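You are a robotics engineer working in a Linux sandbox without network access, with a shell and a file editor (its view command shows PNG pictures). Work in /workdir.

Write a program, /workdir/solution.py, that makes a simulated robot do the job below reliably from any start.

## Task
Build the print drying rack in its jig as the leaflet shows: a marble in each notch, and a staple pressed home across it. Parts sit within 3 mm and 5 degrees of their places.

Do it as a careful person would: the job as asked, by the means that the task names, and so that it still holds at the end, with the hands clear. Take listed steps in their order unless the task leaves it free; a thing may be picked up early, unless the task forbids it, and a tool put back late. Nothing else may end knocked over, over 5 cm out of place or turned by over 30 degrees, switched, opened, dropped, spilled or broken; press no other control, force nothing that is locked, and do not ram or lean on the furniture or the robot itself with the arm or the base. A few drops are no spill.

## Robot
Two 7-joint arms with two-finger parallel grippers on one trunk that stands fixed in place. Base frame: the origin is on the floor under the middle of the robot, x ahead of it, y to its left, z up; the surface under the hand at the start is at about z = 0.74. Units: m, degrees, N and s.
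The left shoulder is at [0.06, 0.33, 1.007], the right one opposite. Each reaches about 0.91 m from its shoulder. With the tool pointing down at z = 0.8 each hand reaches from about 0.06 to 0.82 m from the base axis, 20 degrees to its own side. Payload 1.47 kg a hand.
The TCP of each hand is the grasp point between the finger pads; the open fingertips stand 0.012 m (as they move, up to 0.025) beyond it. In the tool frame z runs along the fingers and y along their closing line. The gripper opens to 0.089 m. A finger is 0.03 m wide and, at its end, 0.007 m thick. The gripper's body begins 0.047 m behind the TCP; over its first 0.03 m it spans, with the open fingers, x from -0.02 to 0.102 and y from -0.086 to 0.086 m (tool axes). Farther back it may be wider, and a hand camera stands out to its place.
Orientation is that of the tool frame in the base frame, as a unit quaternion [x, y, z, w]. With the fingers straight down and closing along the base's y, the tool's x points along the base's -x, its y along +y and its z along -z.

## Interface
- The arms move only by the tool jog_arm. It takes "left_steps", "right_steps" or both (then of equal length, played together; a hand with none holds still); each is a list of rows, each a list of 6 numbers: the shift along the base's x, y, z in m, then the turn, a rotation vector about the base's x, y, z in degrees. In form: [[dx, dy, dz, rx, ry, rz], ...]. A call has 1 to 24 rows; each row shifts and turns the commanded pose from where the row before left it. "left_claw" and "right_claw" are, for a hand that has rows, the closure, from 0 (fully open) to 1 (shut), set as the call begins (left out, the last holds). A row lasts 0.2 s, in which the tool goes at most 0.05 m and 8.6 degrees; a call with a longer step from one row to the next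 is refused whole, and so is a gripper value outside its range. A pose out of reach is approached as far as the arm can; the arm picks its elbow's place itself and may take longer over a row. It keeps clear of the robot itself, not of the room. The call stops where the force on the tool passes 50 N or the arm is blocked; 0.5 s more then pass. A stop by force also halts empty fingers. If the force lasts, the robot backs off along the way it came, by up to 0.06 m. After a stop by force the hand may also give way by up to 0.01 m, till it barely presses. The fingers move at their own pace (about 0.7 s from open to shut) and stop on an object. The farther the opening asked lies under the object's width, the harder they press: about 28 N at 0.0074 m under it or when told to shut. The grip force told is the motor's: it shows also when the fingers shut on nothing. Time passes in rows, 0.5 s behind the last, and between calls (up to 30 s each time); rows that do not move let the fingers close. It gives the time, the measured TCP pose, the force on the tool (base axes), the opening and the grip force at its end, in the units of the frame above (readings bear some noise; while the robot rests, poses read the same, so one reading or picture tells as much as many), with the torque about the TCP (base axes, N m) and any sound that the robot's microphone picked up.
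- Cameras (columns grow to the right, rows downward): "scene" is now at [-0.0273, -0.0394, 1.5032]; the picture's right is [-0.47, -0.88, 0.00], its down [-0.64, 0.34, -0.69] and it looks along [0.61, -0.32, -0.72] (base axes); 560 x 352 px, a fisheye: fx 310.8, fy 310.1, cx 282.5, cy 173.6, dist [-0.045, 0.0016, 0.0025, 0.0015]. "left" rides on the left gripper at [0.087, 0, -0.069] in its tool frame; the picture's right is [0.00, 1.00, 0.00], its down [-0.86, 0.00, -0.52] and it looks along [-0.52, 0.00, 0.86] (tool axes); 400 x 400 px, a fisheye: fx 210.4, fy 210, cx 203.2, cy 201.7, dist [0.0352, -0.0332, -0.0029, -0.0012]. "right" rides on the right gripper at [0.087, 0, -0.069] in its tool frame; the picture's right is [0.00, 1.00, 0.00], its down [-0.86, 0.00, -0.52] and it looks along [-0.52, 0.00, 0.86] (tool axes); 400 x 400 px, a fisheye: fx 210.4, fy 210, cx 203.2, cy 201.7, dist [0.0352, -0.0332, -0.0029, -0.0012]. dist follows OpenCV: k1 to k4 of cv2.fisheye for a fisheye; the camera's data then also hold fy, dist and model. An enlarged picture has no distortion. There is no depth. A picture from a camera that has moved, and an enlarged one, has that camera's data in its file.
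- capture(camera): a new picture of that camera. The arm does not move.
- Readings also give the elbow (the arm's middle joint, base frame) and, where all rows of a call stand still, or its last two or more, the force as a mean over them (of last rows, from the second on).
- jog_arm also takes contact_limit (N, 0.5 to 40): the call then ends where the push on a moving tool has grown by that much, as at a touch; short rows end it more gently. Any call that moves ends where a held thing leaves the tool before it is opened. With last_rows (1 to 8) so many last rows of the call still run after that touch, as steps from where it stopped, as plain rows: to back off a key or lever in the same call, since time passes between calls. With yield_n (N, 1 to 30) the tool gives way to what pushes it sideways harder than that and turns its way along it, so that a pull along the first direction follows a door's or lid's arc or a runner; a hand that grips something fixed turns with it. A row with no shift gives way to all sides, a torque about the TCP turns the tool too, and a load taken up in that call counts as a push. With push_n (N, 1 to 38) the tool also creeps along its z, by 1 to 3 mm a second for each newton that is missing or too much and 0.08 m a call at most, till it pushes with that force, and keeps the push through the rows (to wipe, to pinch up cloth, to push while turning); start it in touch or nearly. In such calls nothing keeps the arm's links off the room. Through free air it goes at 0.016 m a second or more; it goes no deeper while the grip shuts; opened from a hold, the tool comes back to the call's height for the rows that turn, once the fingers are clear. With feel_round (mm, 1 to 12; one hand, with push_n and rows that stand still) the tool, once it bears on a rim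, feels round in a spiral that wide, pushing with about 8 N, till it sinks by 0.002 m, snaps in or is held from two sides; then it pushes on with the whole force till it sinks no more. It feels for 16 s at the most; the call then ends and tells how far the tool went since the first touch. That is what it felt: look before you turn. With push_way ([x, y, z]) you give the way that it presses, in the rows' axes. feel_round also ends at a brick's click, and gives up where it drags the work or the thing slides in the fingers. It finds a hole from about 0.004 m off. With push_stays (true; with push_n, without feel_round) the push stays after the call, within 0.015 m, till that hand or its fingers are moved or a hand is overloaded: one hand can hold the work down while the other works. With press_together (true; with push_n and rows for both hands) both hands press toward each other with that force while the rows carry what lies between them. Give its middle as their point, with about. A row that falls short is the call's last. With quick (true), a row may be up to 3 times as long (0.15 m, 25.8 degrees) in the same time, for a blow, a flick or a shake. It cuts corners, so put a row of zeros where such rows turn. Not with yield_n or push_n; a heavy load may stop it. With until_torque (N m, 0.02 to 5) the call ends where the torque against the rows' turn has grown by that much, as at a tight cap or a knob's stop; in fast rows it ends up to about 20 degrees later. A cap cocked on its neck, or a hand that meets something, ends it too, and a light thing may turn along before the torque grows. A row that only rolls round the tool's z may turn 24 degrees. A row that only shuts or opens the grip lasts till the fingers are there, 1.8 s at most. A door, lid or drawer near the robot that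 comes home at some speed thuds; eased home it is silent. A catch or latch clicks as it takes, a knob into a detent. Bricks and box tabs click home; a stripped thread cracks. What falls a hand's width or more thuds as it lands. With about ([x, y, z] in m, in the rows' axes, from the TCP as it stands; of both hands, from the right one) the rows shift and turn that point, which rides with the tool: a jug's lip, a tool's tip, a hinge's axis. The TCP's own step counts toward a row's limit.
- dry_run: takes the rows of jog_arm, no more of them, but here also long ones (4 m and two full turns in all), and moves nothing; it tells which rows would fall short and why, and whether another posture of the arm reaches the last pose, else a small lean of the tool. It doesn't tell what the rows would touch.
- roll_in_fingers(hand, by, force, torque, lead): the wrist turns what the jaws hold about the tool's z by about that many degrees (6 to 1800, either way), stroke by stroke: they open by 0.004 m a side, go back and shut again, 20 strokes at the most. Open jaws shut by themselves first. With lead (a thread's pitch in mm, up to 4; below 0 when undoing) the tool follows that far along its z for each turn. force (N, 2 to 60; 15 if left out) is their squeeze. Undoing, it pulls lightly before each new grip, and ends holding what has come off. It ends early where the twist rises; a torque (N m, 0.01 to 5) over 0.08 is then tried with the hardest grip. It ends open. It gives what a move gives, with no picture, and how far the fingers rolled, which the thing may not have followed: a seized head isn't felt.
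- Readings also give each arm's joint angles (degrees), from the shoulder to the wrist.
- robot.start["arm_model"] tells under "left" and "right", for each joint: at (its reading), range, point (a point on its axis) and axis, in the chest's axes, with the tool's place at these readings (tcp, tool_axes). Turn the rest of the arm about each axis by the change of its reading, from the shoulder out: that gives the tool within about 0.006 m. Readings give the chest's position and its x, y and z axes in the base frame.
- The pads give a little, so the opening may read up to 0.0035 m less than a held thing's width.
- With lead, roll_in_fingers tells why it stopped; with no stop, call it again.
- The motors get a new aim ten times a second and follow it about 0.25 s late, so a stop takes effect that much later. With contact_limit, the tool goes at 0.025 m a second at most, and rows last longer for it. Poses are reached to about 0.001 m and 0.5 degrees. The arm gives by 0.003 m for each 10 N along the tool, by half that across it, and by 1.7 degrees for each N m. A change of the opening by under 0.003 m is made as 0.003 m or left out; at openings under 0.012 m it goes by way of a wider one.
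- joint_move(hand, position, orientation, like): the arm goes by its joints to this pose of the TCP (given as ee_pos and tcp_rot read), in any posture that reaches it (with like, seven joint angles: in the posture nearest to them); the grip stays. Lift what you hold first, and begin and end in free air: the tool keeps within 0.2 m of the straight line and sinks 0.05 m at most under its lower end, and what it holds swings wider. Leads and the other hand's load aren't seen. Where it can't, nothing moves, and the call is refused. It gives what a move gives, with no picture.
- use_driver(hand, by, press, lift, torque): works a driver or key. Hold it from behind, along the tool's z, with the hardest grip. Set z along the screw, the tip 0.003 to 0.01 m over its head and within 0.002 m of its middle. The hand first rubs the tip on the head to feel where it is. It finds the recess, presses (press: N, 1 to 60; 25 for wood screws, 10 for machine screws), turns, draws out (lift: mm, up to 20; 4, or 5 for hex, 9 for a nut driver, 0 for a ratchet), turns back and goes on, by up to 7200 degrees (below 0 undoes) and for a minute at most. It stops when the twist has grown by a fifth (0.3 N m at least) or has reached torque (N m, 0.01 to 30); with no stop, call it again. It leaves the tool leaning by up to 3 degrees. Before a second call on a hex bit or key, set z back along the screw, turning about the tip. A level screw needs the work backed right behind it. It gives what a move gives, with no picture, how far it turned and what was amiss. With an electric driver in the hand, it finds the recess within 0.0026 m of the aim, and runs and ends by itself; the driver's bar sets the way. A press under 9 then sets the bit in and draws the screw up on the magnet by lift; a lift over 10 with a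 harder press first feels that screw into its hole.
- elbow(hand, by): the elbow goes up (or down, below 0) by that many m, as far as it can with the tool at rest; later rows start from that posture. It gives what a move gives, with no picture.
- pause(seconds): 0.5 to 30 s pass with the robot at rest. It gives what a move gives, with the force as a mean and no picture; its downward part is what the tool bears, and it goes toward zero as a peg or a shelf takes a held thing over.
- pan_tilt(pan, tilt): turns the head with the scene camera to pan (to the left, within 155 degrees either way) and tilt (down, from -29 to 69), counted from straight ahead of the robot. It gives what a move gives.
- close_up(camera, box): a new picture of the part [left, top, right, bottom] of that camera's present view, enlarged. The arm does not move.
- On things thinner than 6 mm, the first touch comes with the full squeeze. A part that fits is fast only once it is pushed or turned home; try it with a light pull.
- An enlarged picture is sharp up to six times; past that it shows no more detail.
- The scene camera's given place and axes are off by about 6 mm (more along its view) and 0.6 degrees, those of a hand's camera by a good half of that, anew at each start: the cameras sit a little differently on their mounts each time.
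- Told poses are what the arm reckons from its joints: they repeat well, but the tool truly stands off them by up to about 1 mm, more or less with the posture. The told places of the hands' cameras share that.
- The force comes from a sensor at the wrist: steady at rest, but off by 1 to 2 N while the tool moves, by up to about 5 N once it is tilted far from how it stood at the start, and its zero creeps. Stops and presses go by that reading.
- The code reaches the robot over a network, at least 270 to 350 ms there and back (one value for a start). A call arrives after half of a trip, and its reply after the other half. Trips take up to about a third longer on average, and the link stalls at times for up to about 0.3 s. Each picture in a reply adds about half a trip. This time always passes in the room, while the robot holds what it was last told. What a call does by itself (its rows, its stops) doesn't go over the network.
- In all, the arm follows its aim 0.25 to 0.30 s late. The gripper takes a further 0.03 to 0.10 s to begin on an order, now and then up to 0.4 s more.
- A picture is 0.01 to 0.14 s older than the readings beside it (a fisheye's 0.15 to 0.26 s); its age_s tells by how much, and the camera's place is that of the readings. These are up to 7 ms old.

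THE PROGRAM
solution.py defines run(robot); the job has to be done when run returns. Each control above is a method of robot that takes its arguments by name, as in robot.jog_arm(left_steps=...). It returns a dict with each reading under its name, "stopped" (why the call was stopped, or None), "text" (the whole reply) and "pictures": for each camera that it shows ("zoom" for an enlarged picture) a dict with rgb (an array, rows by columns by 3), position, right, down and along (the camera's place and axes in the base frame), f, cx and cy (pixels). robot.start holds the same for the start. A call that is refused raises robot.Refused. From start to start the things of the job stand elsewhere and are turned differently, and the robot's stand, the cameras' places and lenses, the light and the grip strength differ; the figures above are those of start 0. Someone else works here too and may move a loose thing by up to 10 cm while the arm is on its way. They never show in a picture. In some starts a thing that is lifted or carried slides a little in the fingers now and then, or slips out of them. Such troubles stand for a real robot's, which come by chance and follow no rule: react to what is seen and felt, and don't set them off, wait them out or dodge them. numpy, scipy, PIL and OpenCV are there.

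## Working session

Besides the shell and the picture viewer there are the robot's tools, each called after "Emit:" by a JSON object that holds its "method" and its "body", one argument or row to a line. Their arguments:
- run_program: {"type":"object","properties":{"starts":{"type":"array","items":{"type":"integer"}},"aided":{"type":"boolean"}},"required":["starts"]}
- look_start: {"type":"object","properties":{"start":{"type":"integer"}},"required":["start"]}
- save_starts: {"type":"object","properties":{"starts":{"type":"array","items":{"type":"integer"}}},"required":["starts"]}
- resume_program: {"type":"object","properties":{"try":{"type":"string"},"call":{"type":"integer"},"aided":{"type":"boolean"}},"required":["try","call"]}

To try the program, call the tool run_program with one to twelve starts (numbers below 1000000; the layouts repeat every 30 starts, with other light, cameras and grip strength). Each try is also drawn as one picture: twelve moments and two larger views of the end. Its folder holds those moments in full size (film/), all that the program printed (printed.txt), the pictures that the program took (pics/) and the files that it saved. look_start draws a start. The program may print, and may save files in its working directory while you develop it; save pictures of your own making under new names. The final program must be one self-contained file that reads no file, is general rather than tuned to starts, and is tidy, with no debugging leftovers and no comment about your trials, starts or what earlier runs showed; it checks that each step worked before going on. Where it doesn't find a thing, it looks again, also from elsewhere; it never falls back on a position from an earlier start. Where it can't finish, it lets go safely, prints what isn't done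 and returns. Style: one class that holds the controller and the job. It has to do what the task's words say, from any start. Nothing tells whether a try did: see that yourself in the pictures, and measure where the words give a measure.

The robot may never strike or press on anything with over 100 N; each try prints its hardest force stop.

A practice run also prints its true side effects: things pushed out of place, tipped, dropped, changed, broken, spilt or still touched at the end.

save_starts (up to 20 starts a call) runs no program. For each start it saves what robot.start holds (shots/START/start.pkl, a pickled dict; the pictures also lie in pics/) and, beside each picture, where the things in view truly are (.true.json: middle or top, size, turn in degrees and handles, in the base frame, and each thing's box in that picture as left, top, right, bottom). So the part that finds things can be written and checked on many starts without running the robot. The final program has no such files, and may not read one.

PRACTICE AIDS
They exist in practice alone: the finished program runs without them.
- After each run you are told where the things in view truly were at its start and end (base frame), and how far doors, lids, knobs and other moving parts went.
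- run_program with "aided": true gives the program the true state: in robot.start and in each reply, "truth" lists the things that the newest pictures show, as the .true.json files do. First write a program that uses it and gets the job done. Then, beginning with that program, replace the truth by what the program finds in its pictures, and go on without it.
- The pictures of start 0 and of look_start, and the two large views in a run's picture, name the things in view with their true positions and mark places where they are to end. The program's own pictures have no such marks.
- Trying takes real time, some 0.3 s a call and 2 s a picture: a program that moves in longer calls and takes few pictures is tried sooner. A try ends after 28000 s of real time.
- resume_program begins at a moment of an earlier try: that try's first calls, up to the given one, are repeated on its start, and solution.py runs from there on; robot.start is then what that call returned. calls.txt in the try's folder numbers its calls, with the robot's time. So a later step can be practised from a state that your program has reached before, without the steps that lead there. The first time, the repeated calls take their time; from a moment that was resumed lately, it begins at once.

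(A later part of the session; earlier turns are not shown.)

View /workdir/dev/view/a401.png

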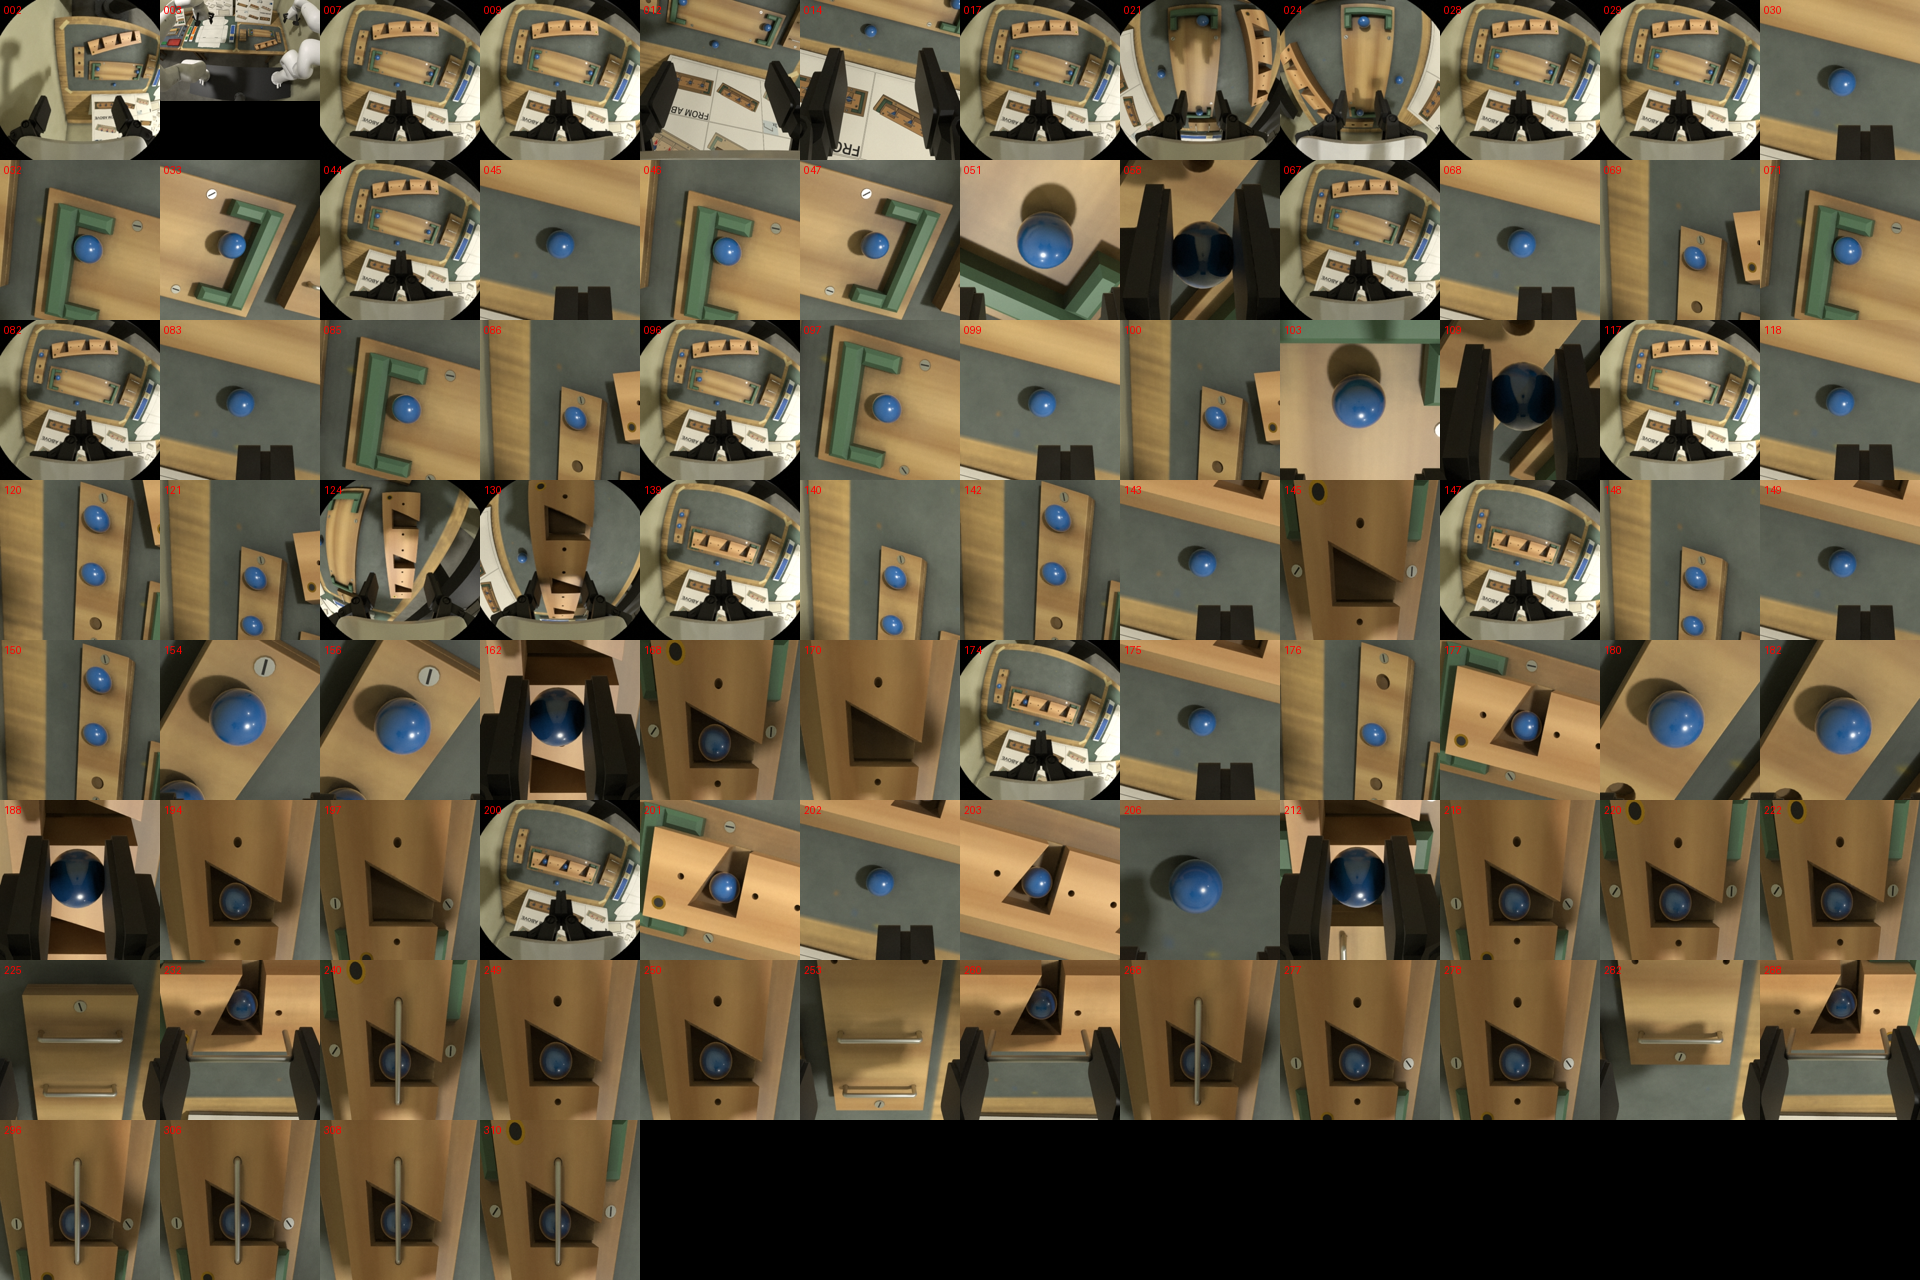

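View /workdir/dev/view/a409.png

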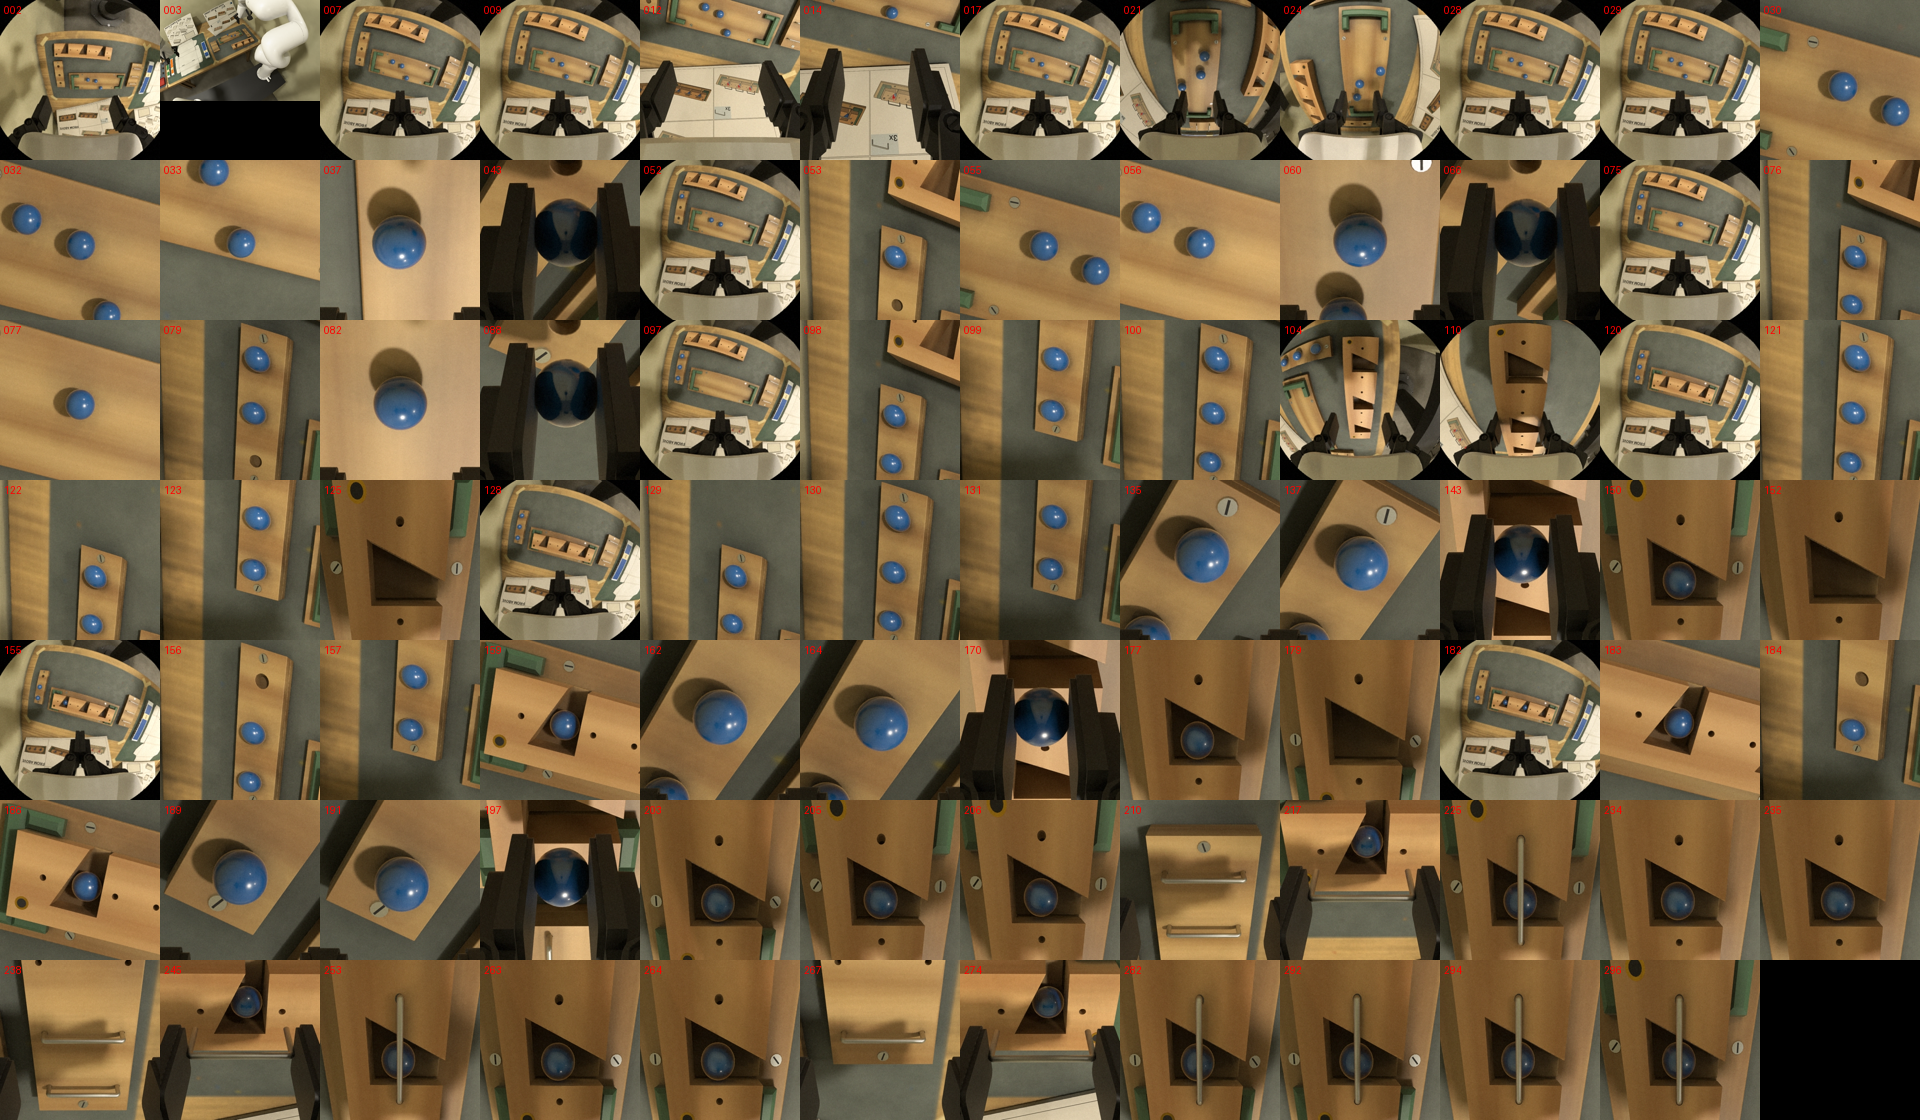

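View /workdir/dev/view/a405.png

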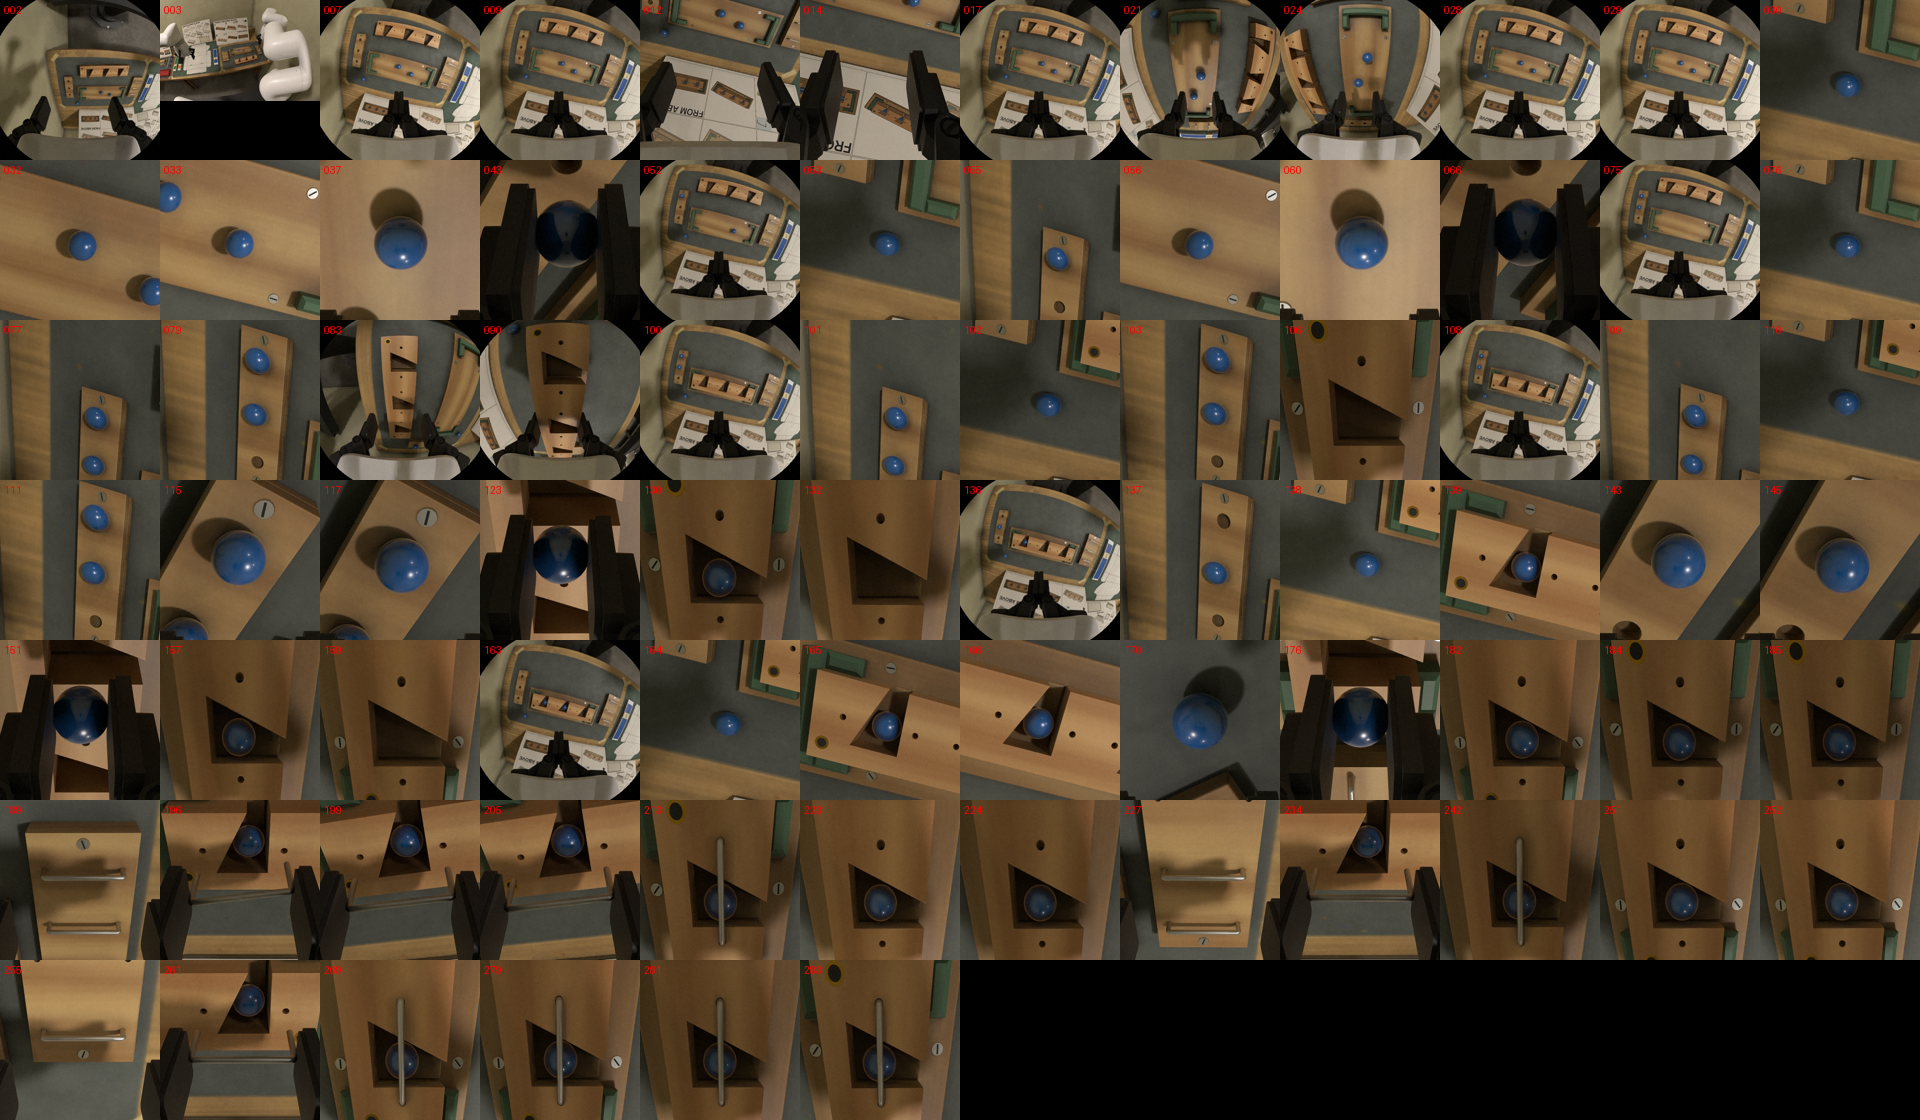

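View /workdir/dev/view/a390.png

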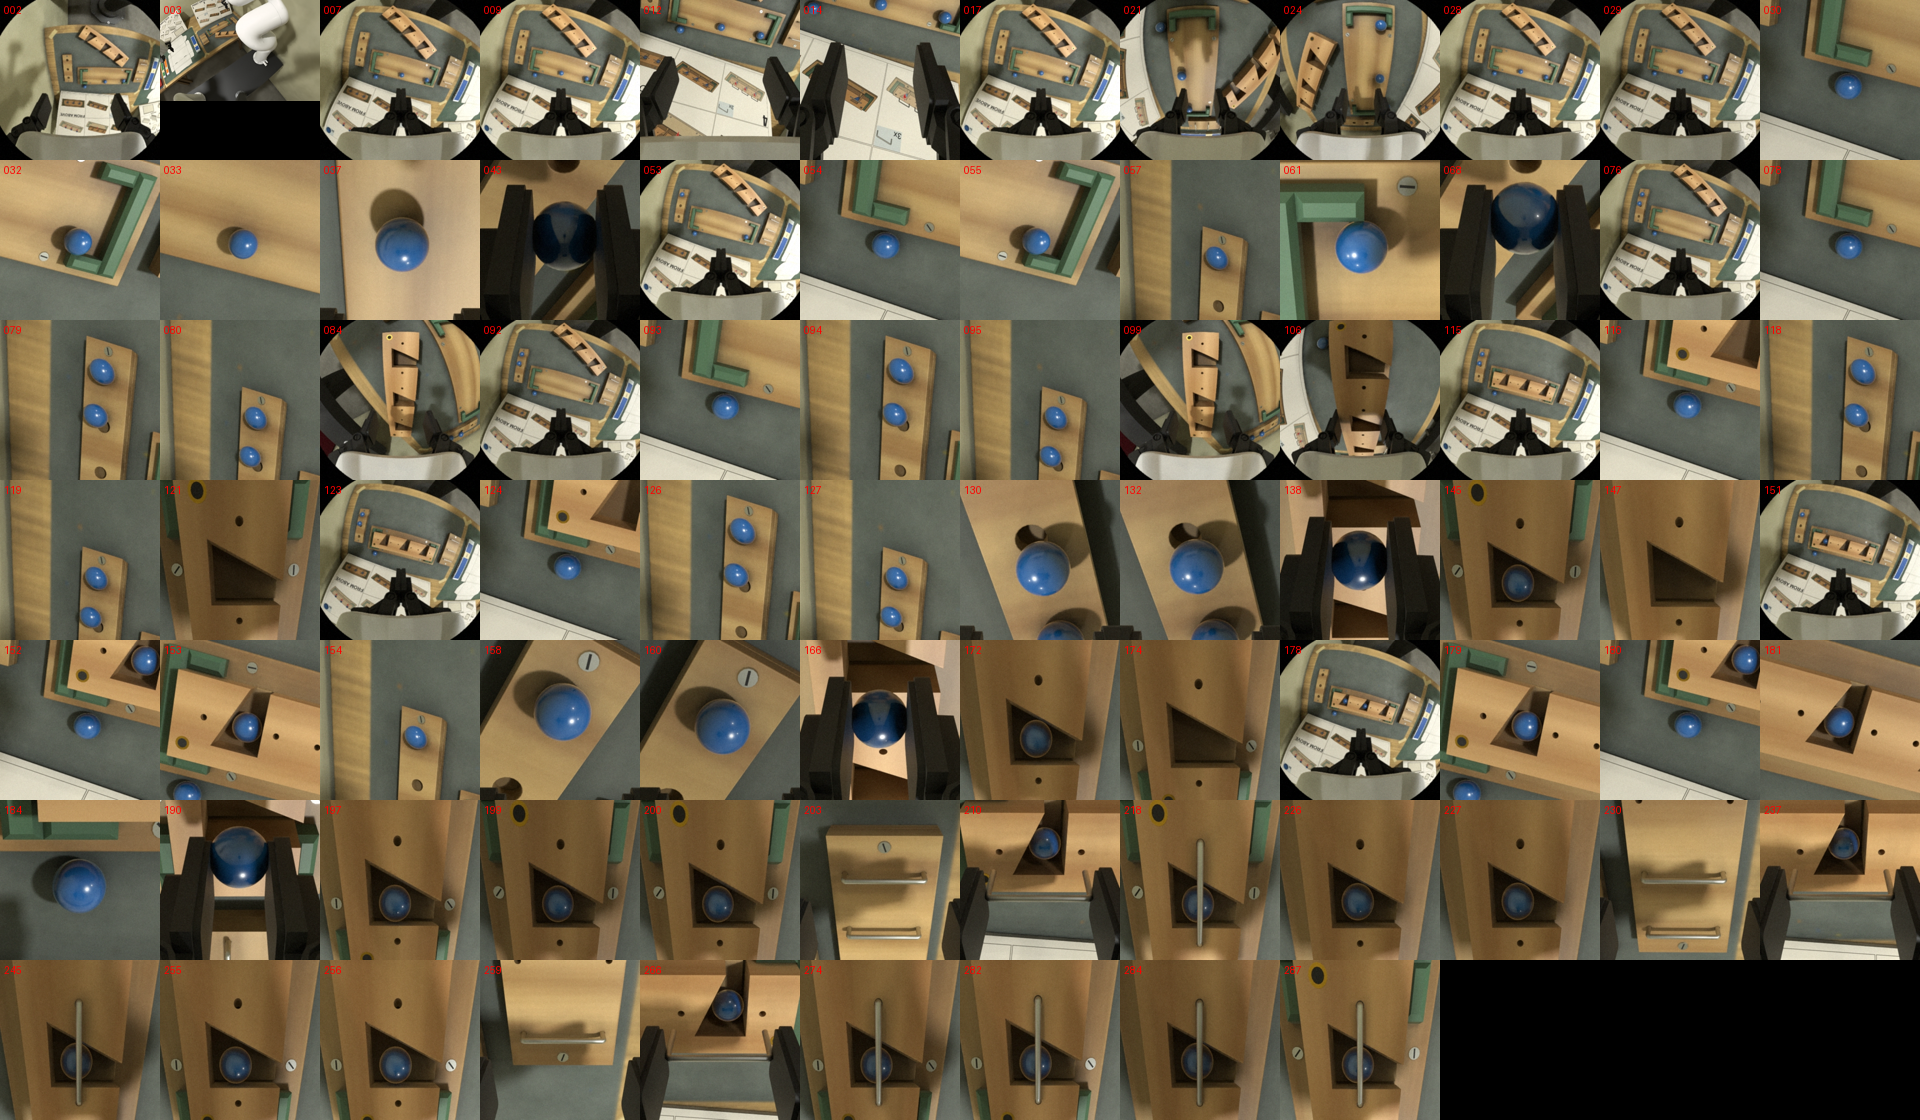

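View /workdir/dev/view/a415.png

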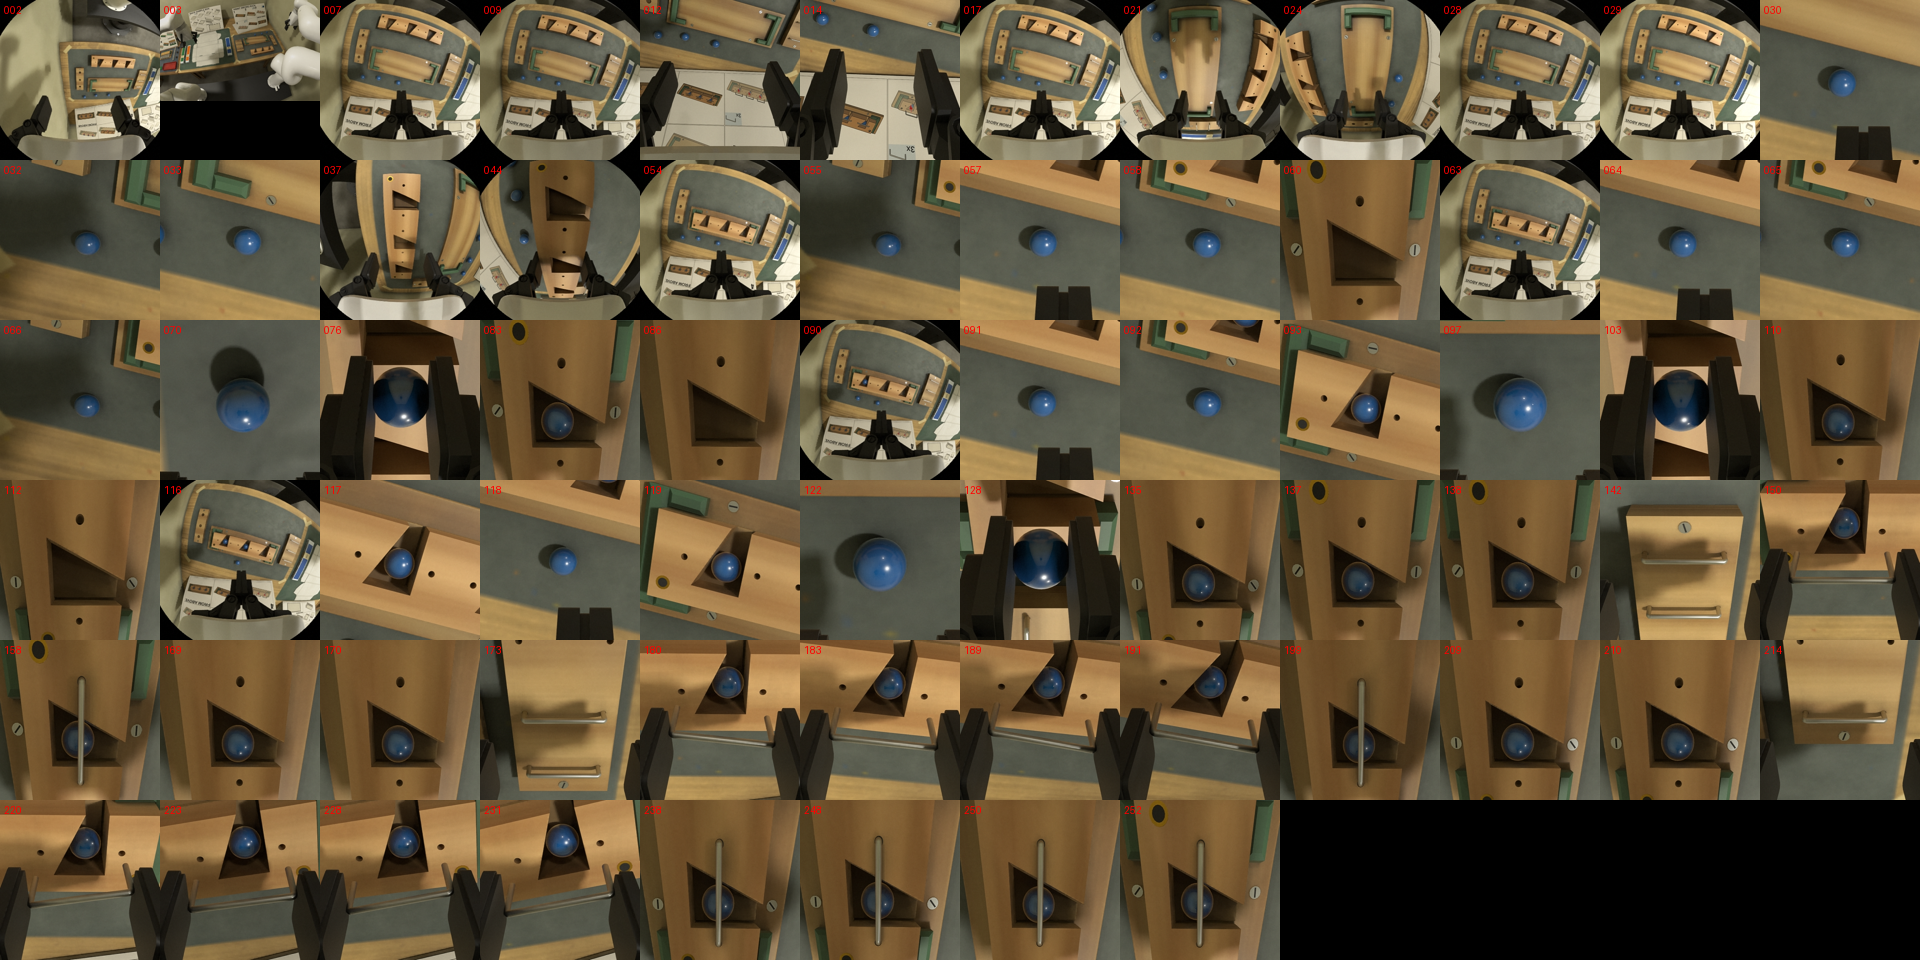

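View /workdir/dev/view/a395.png

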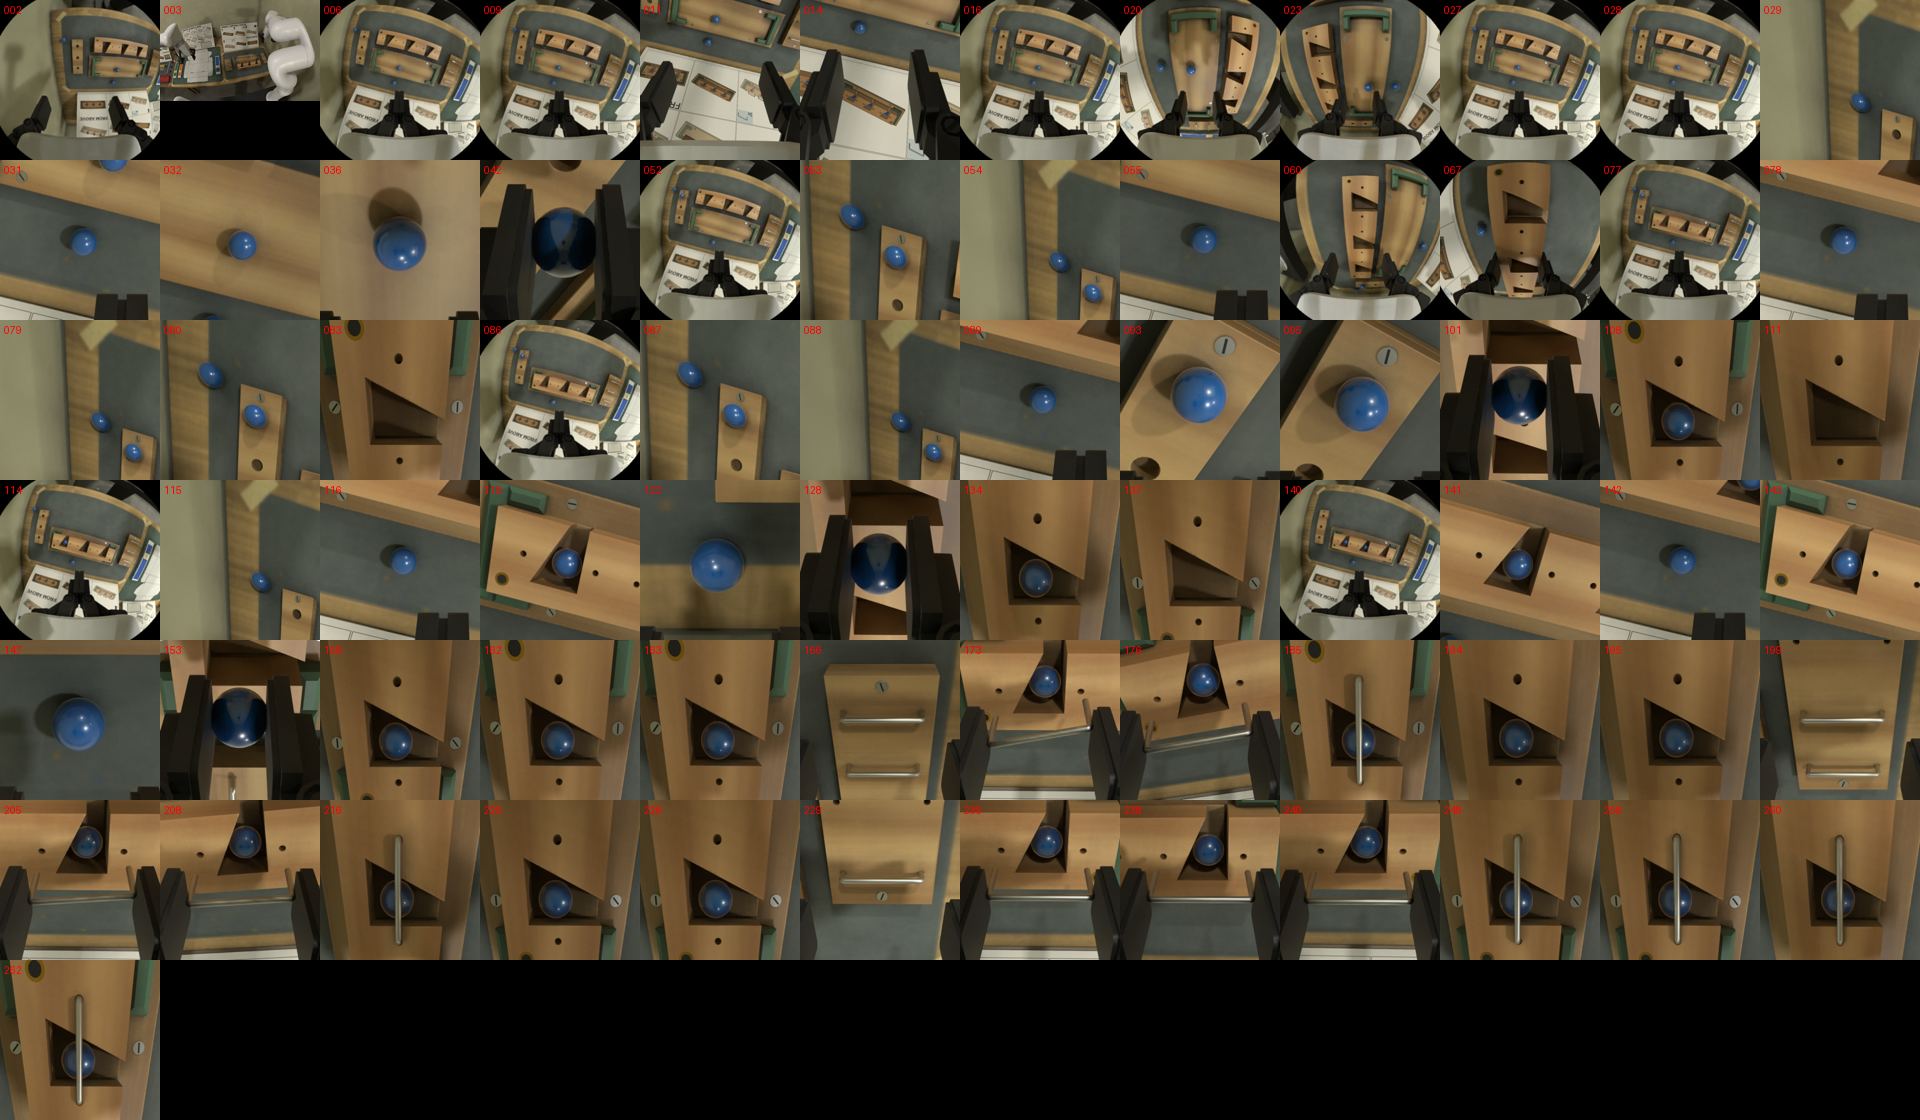

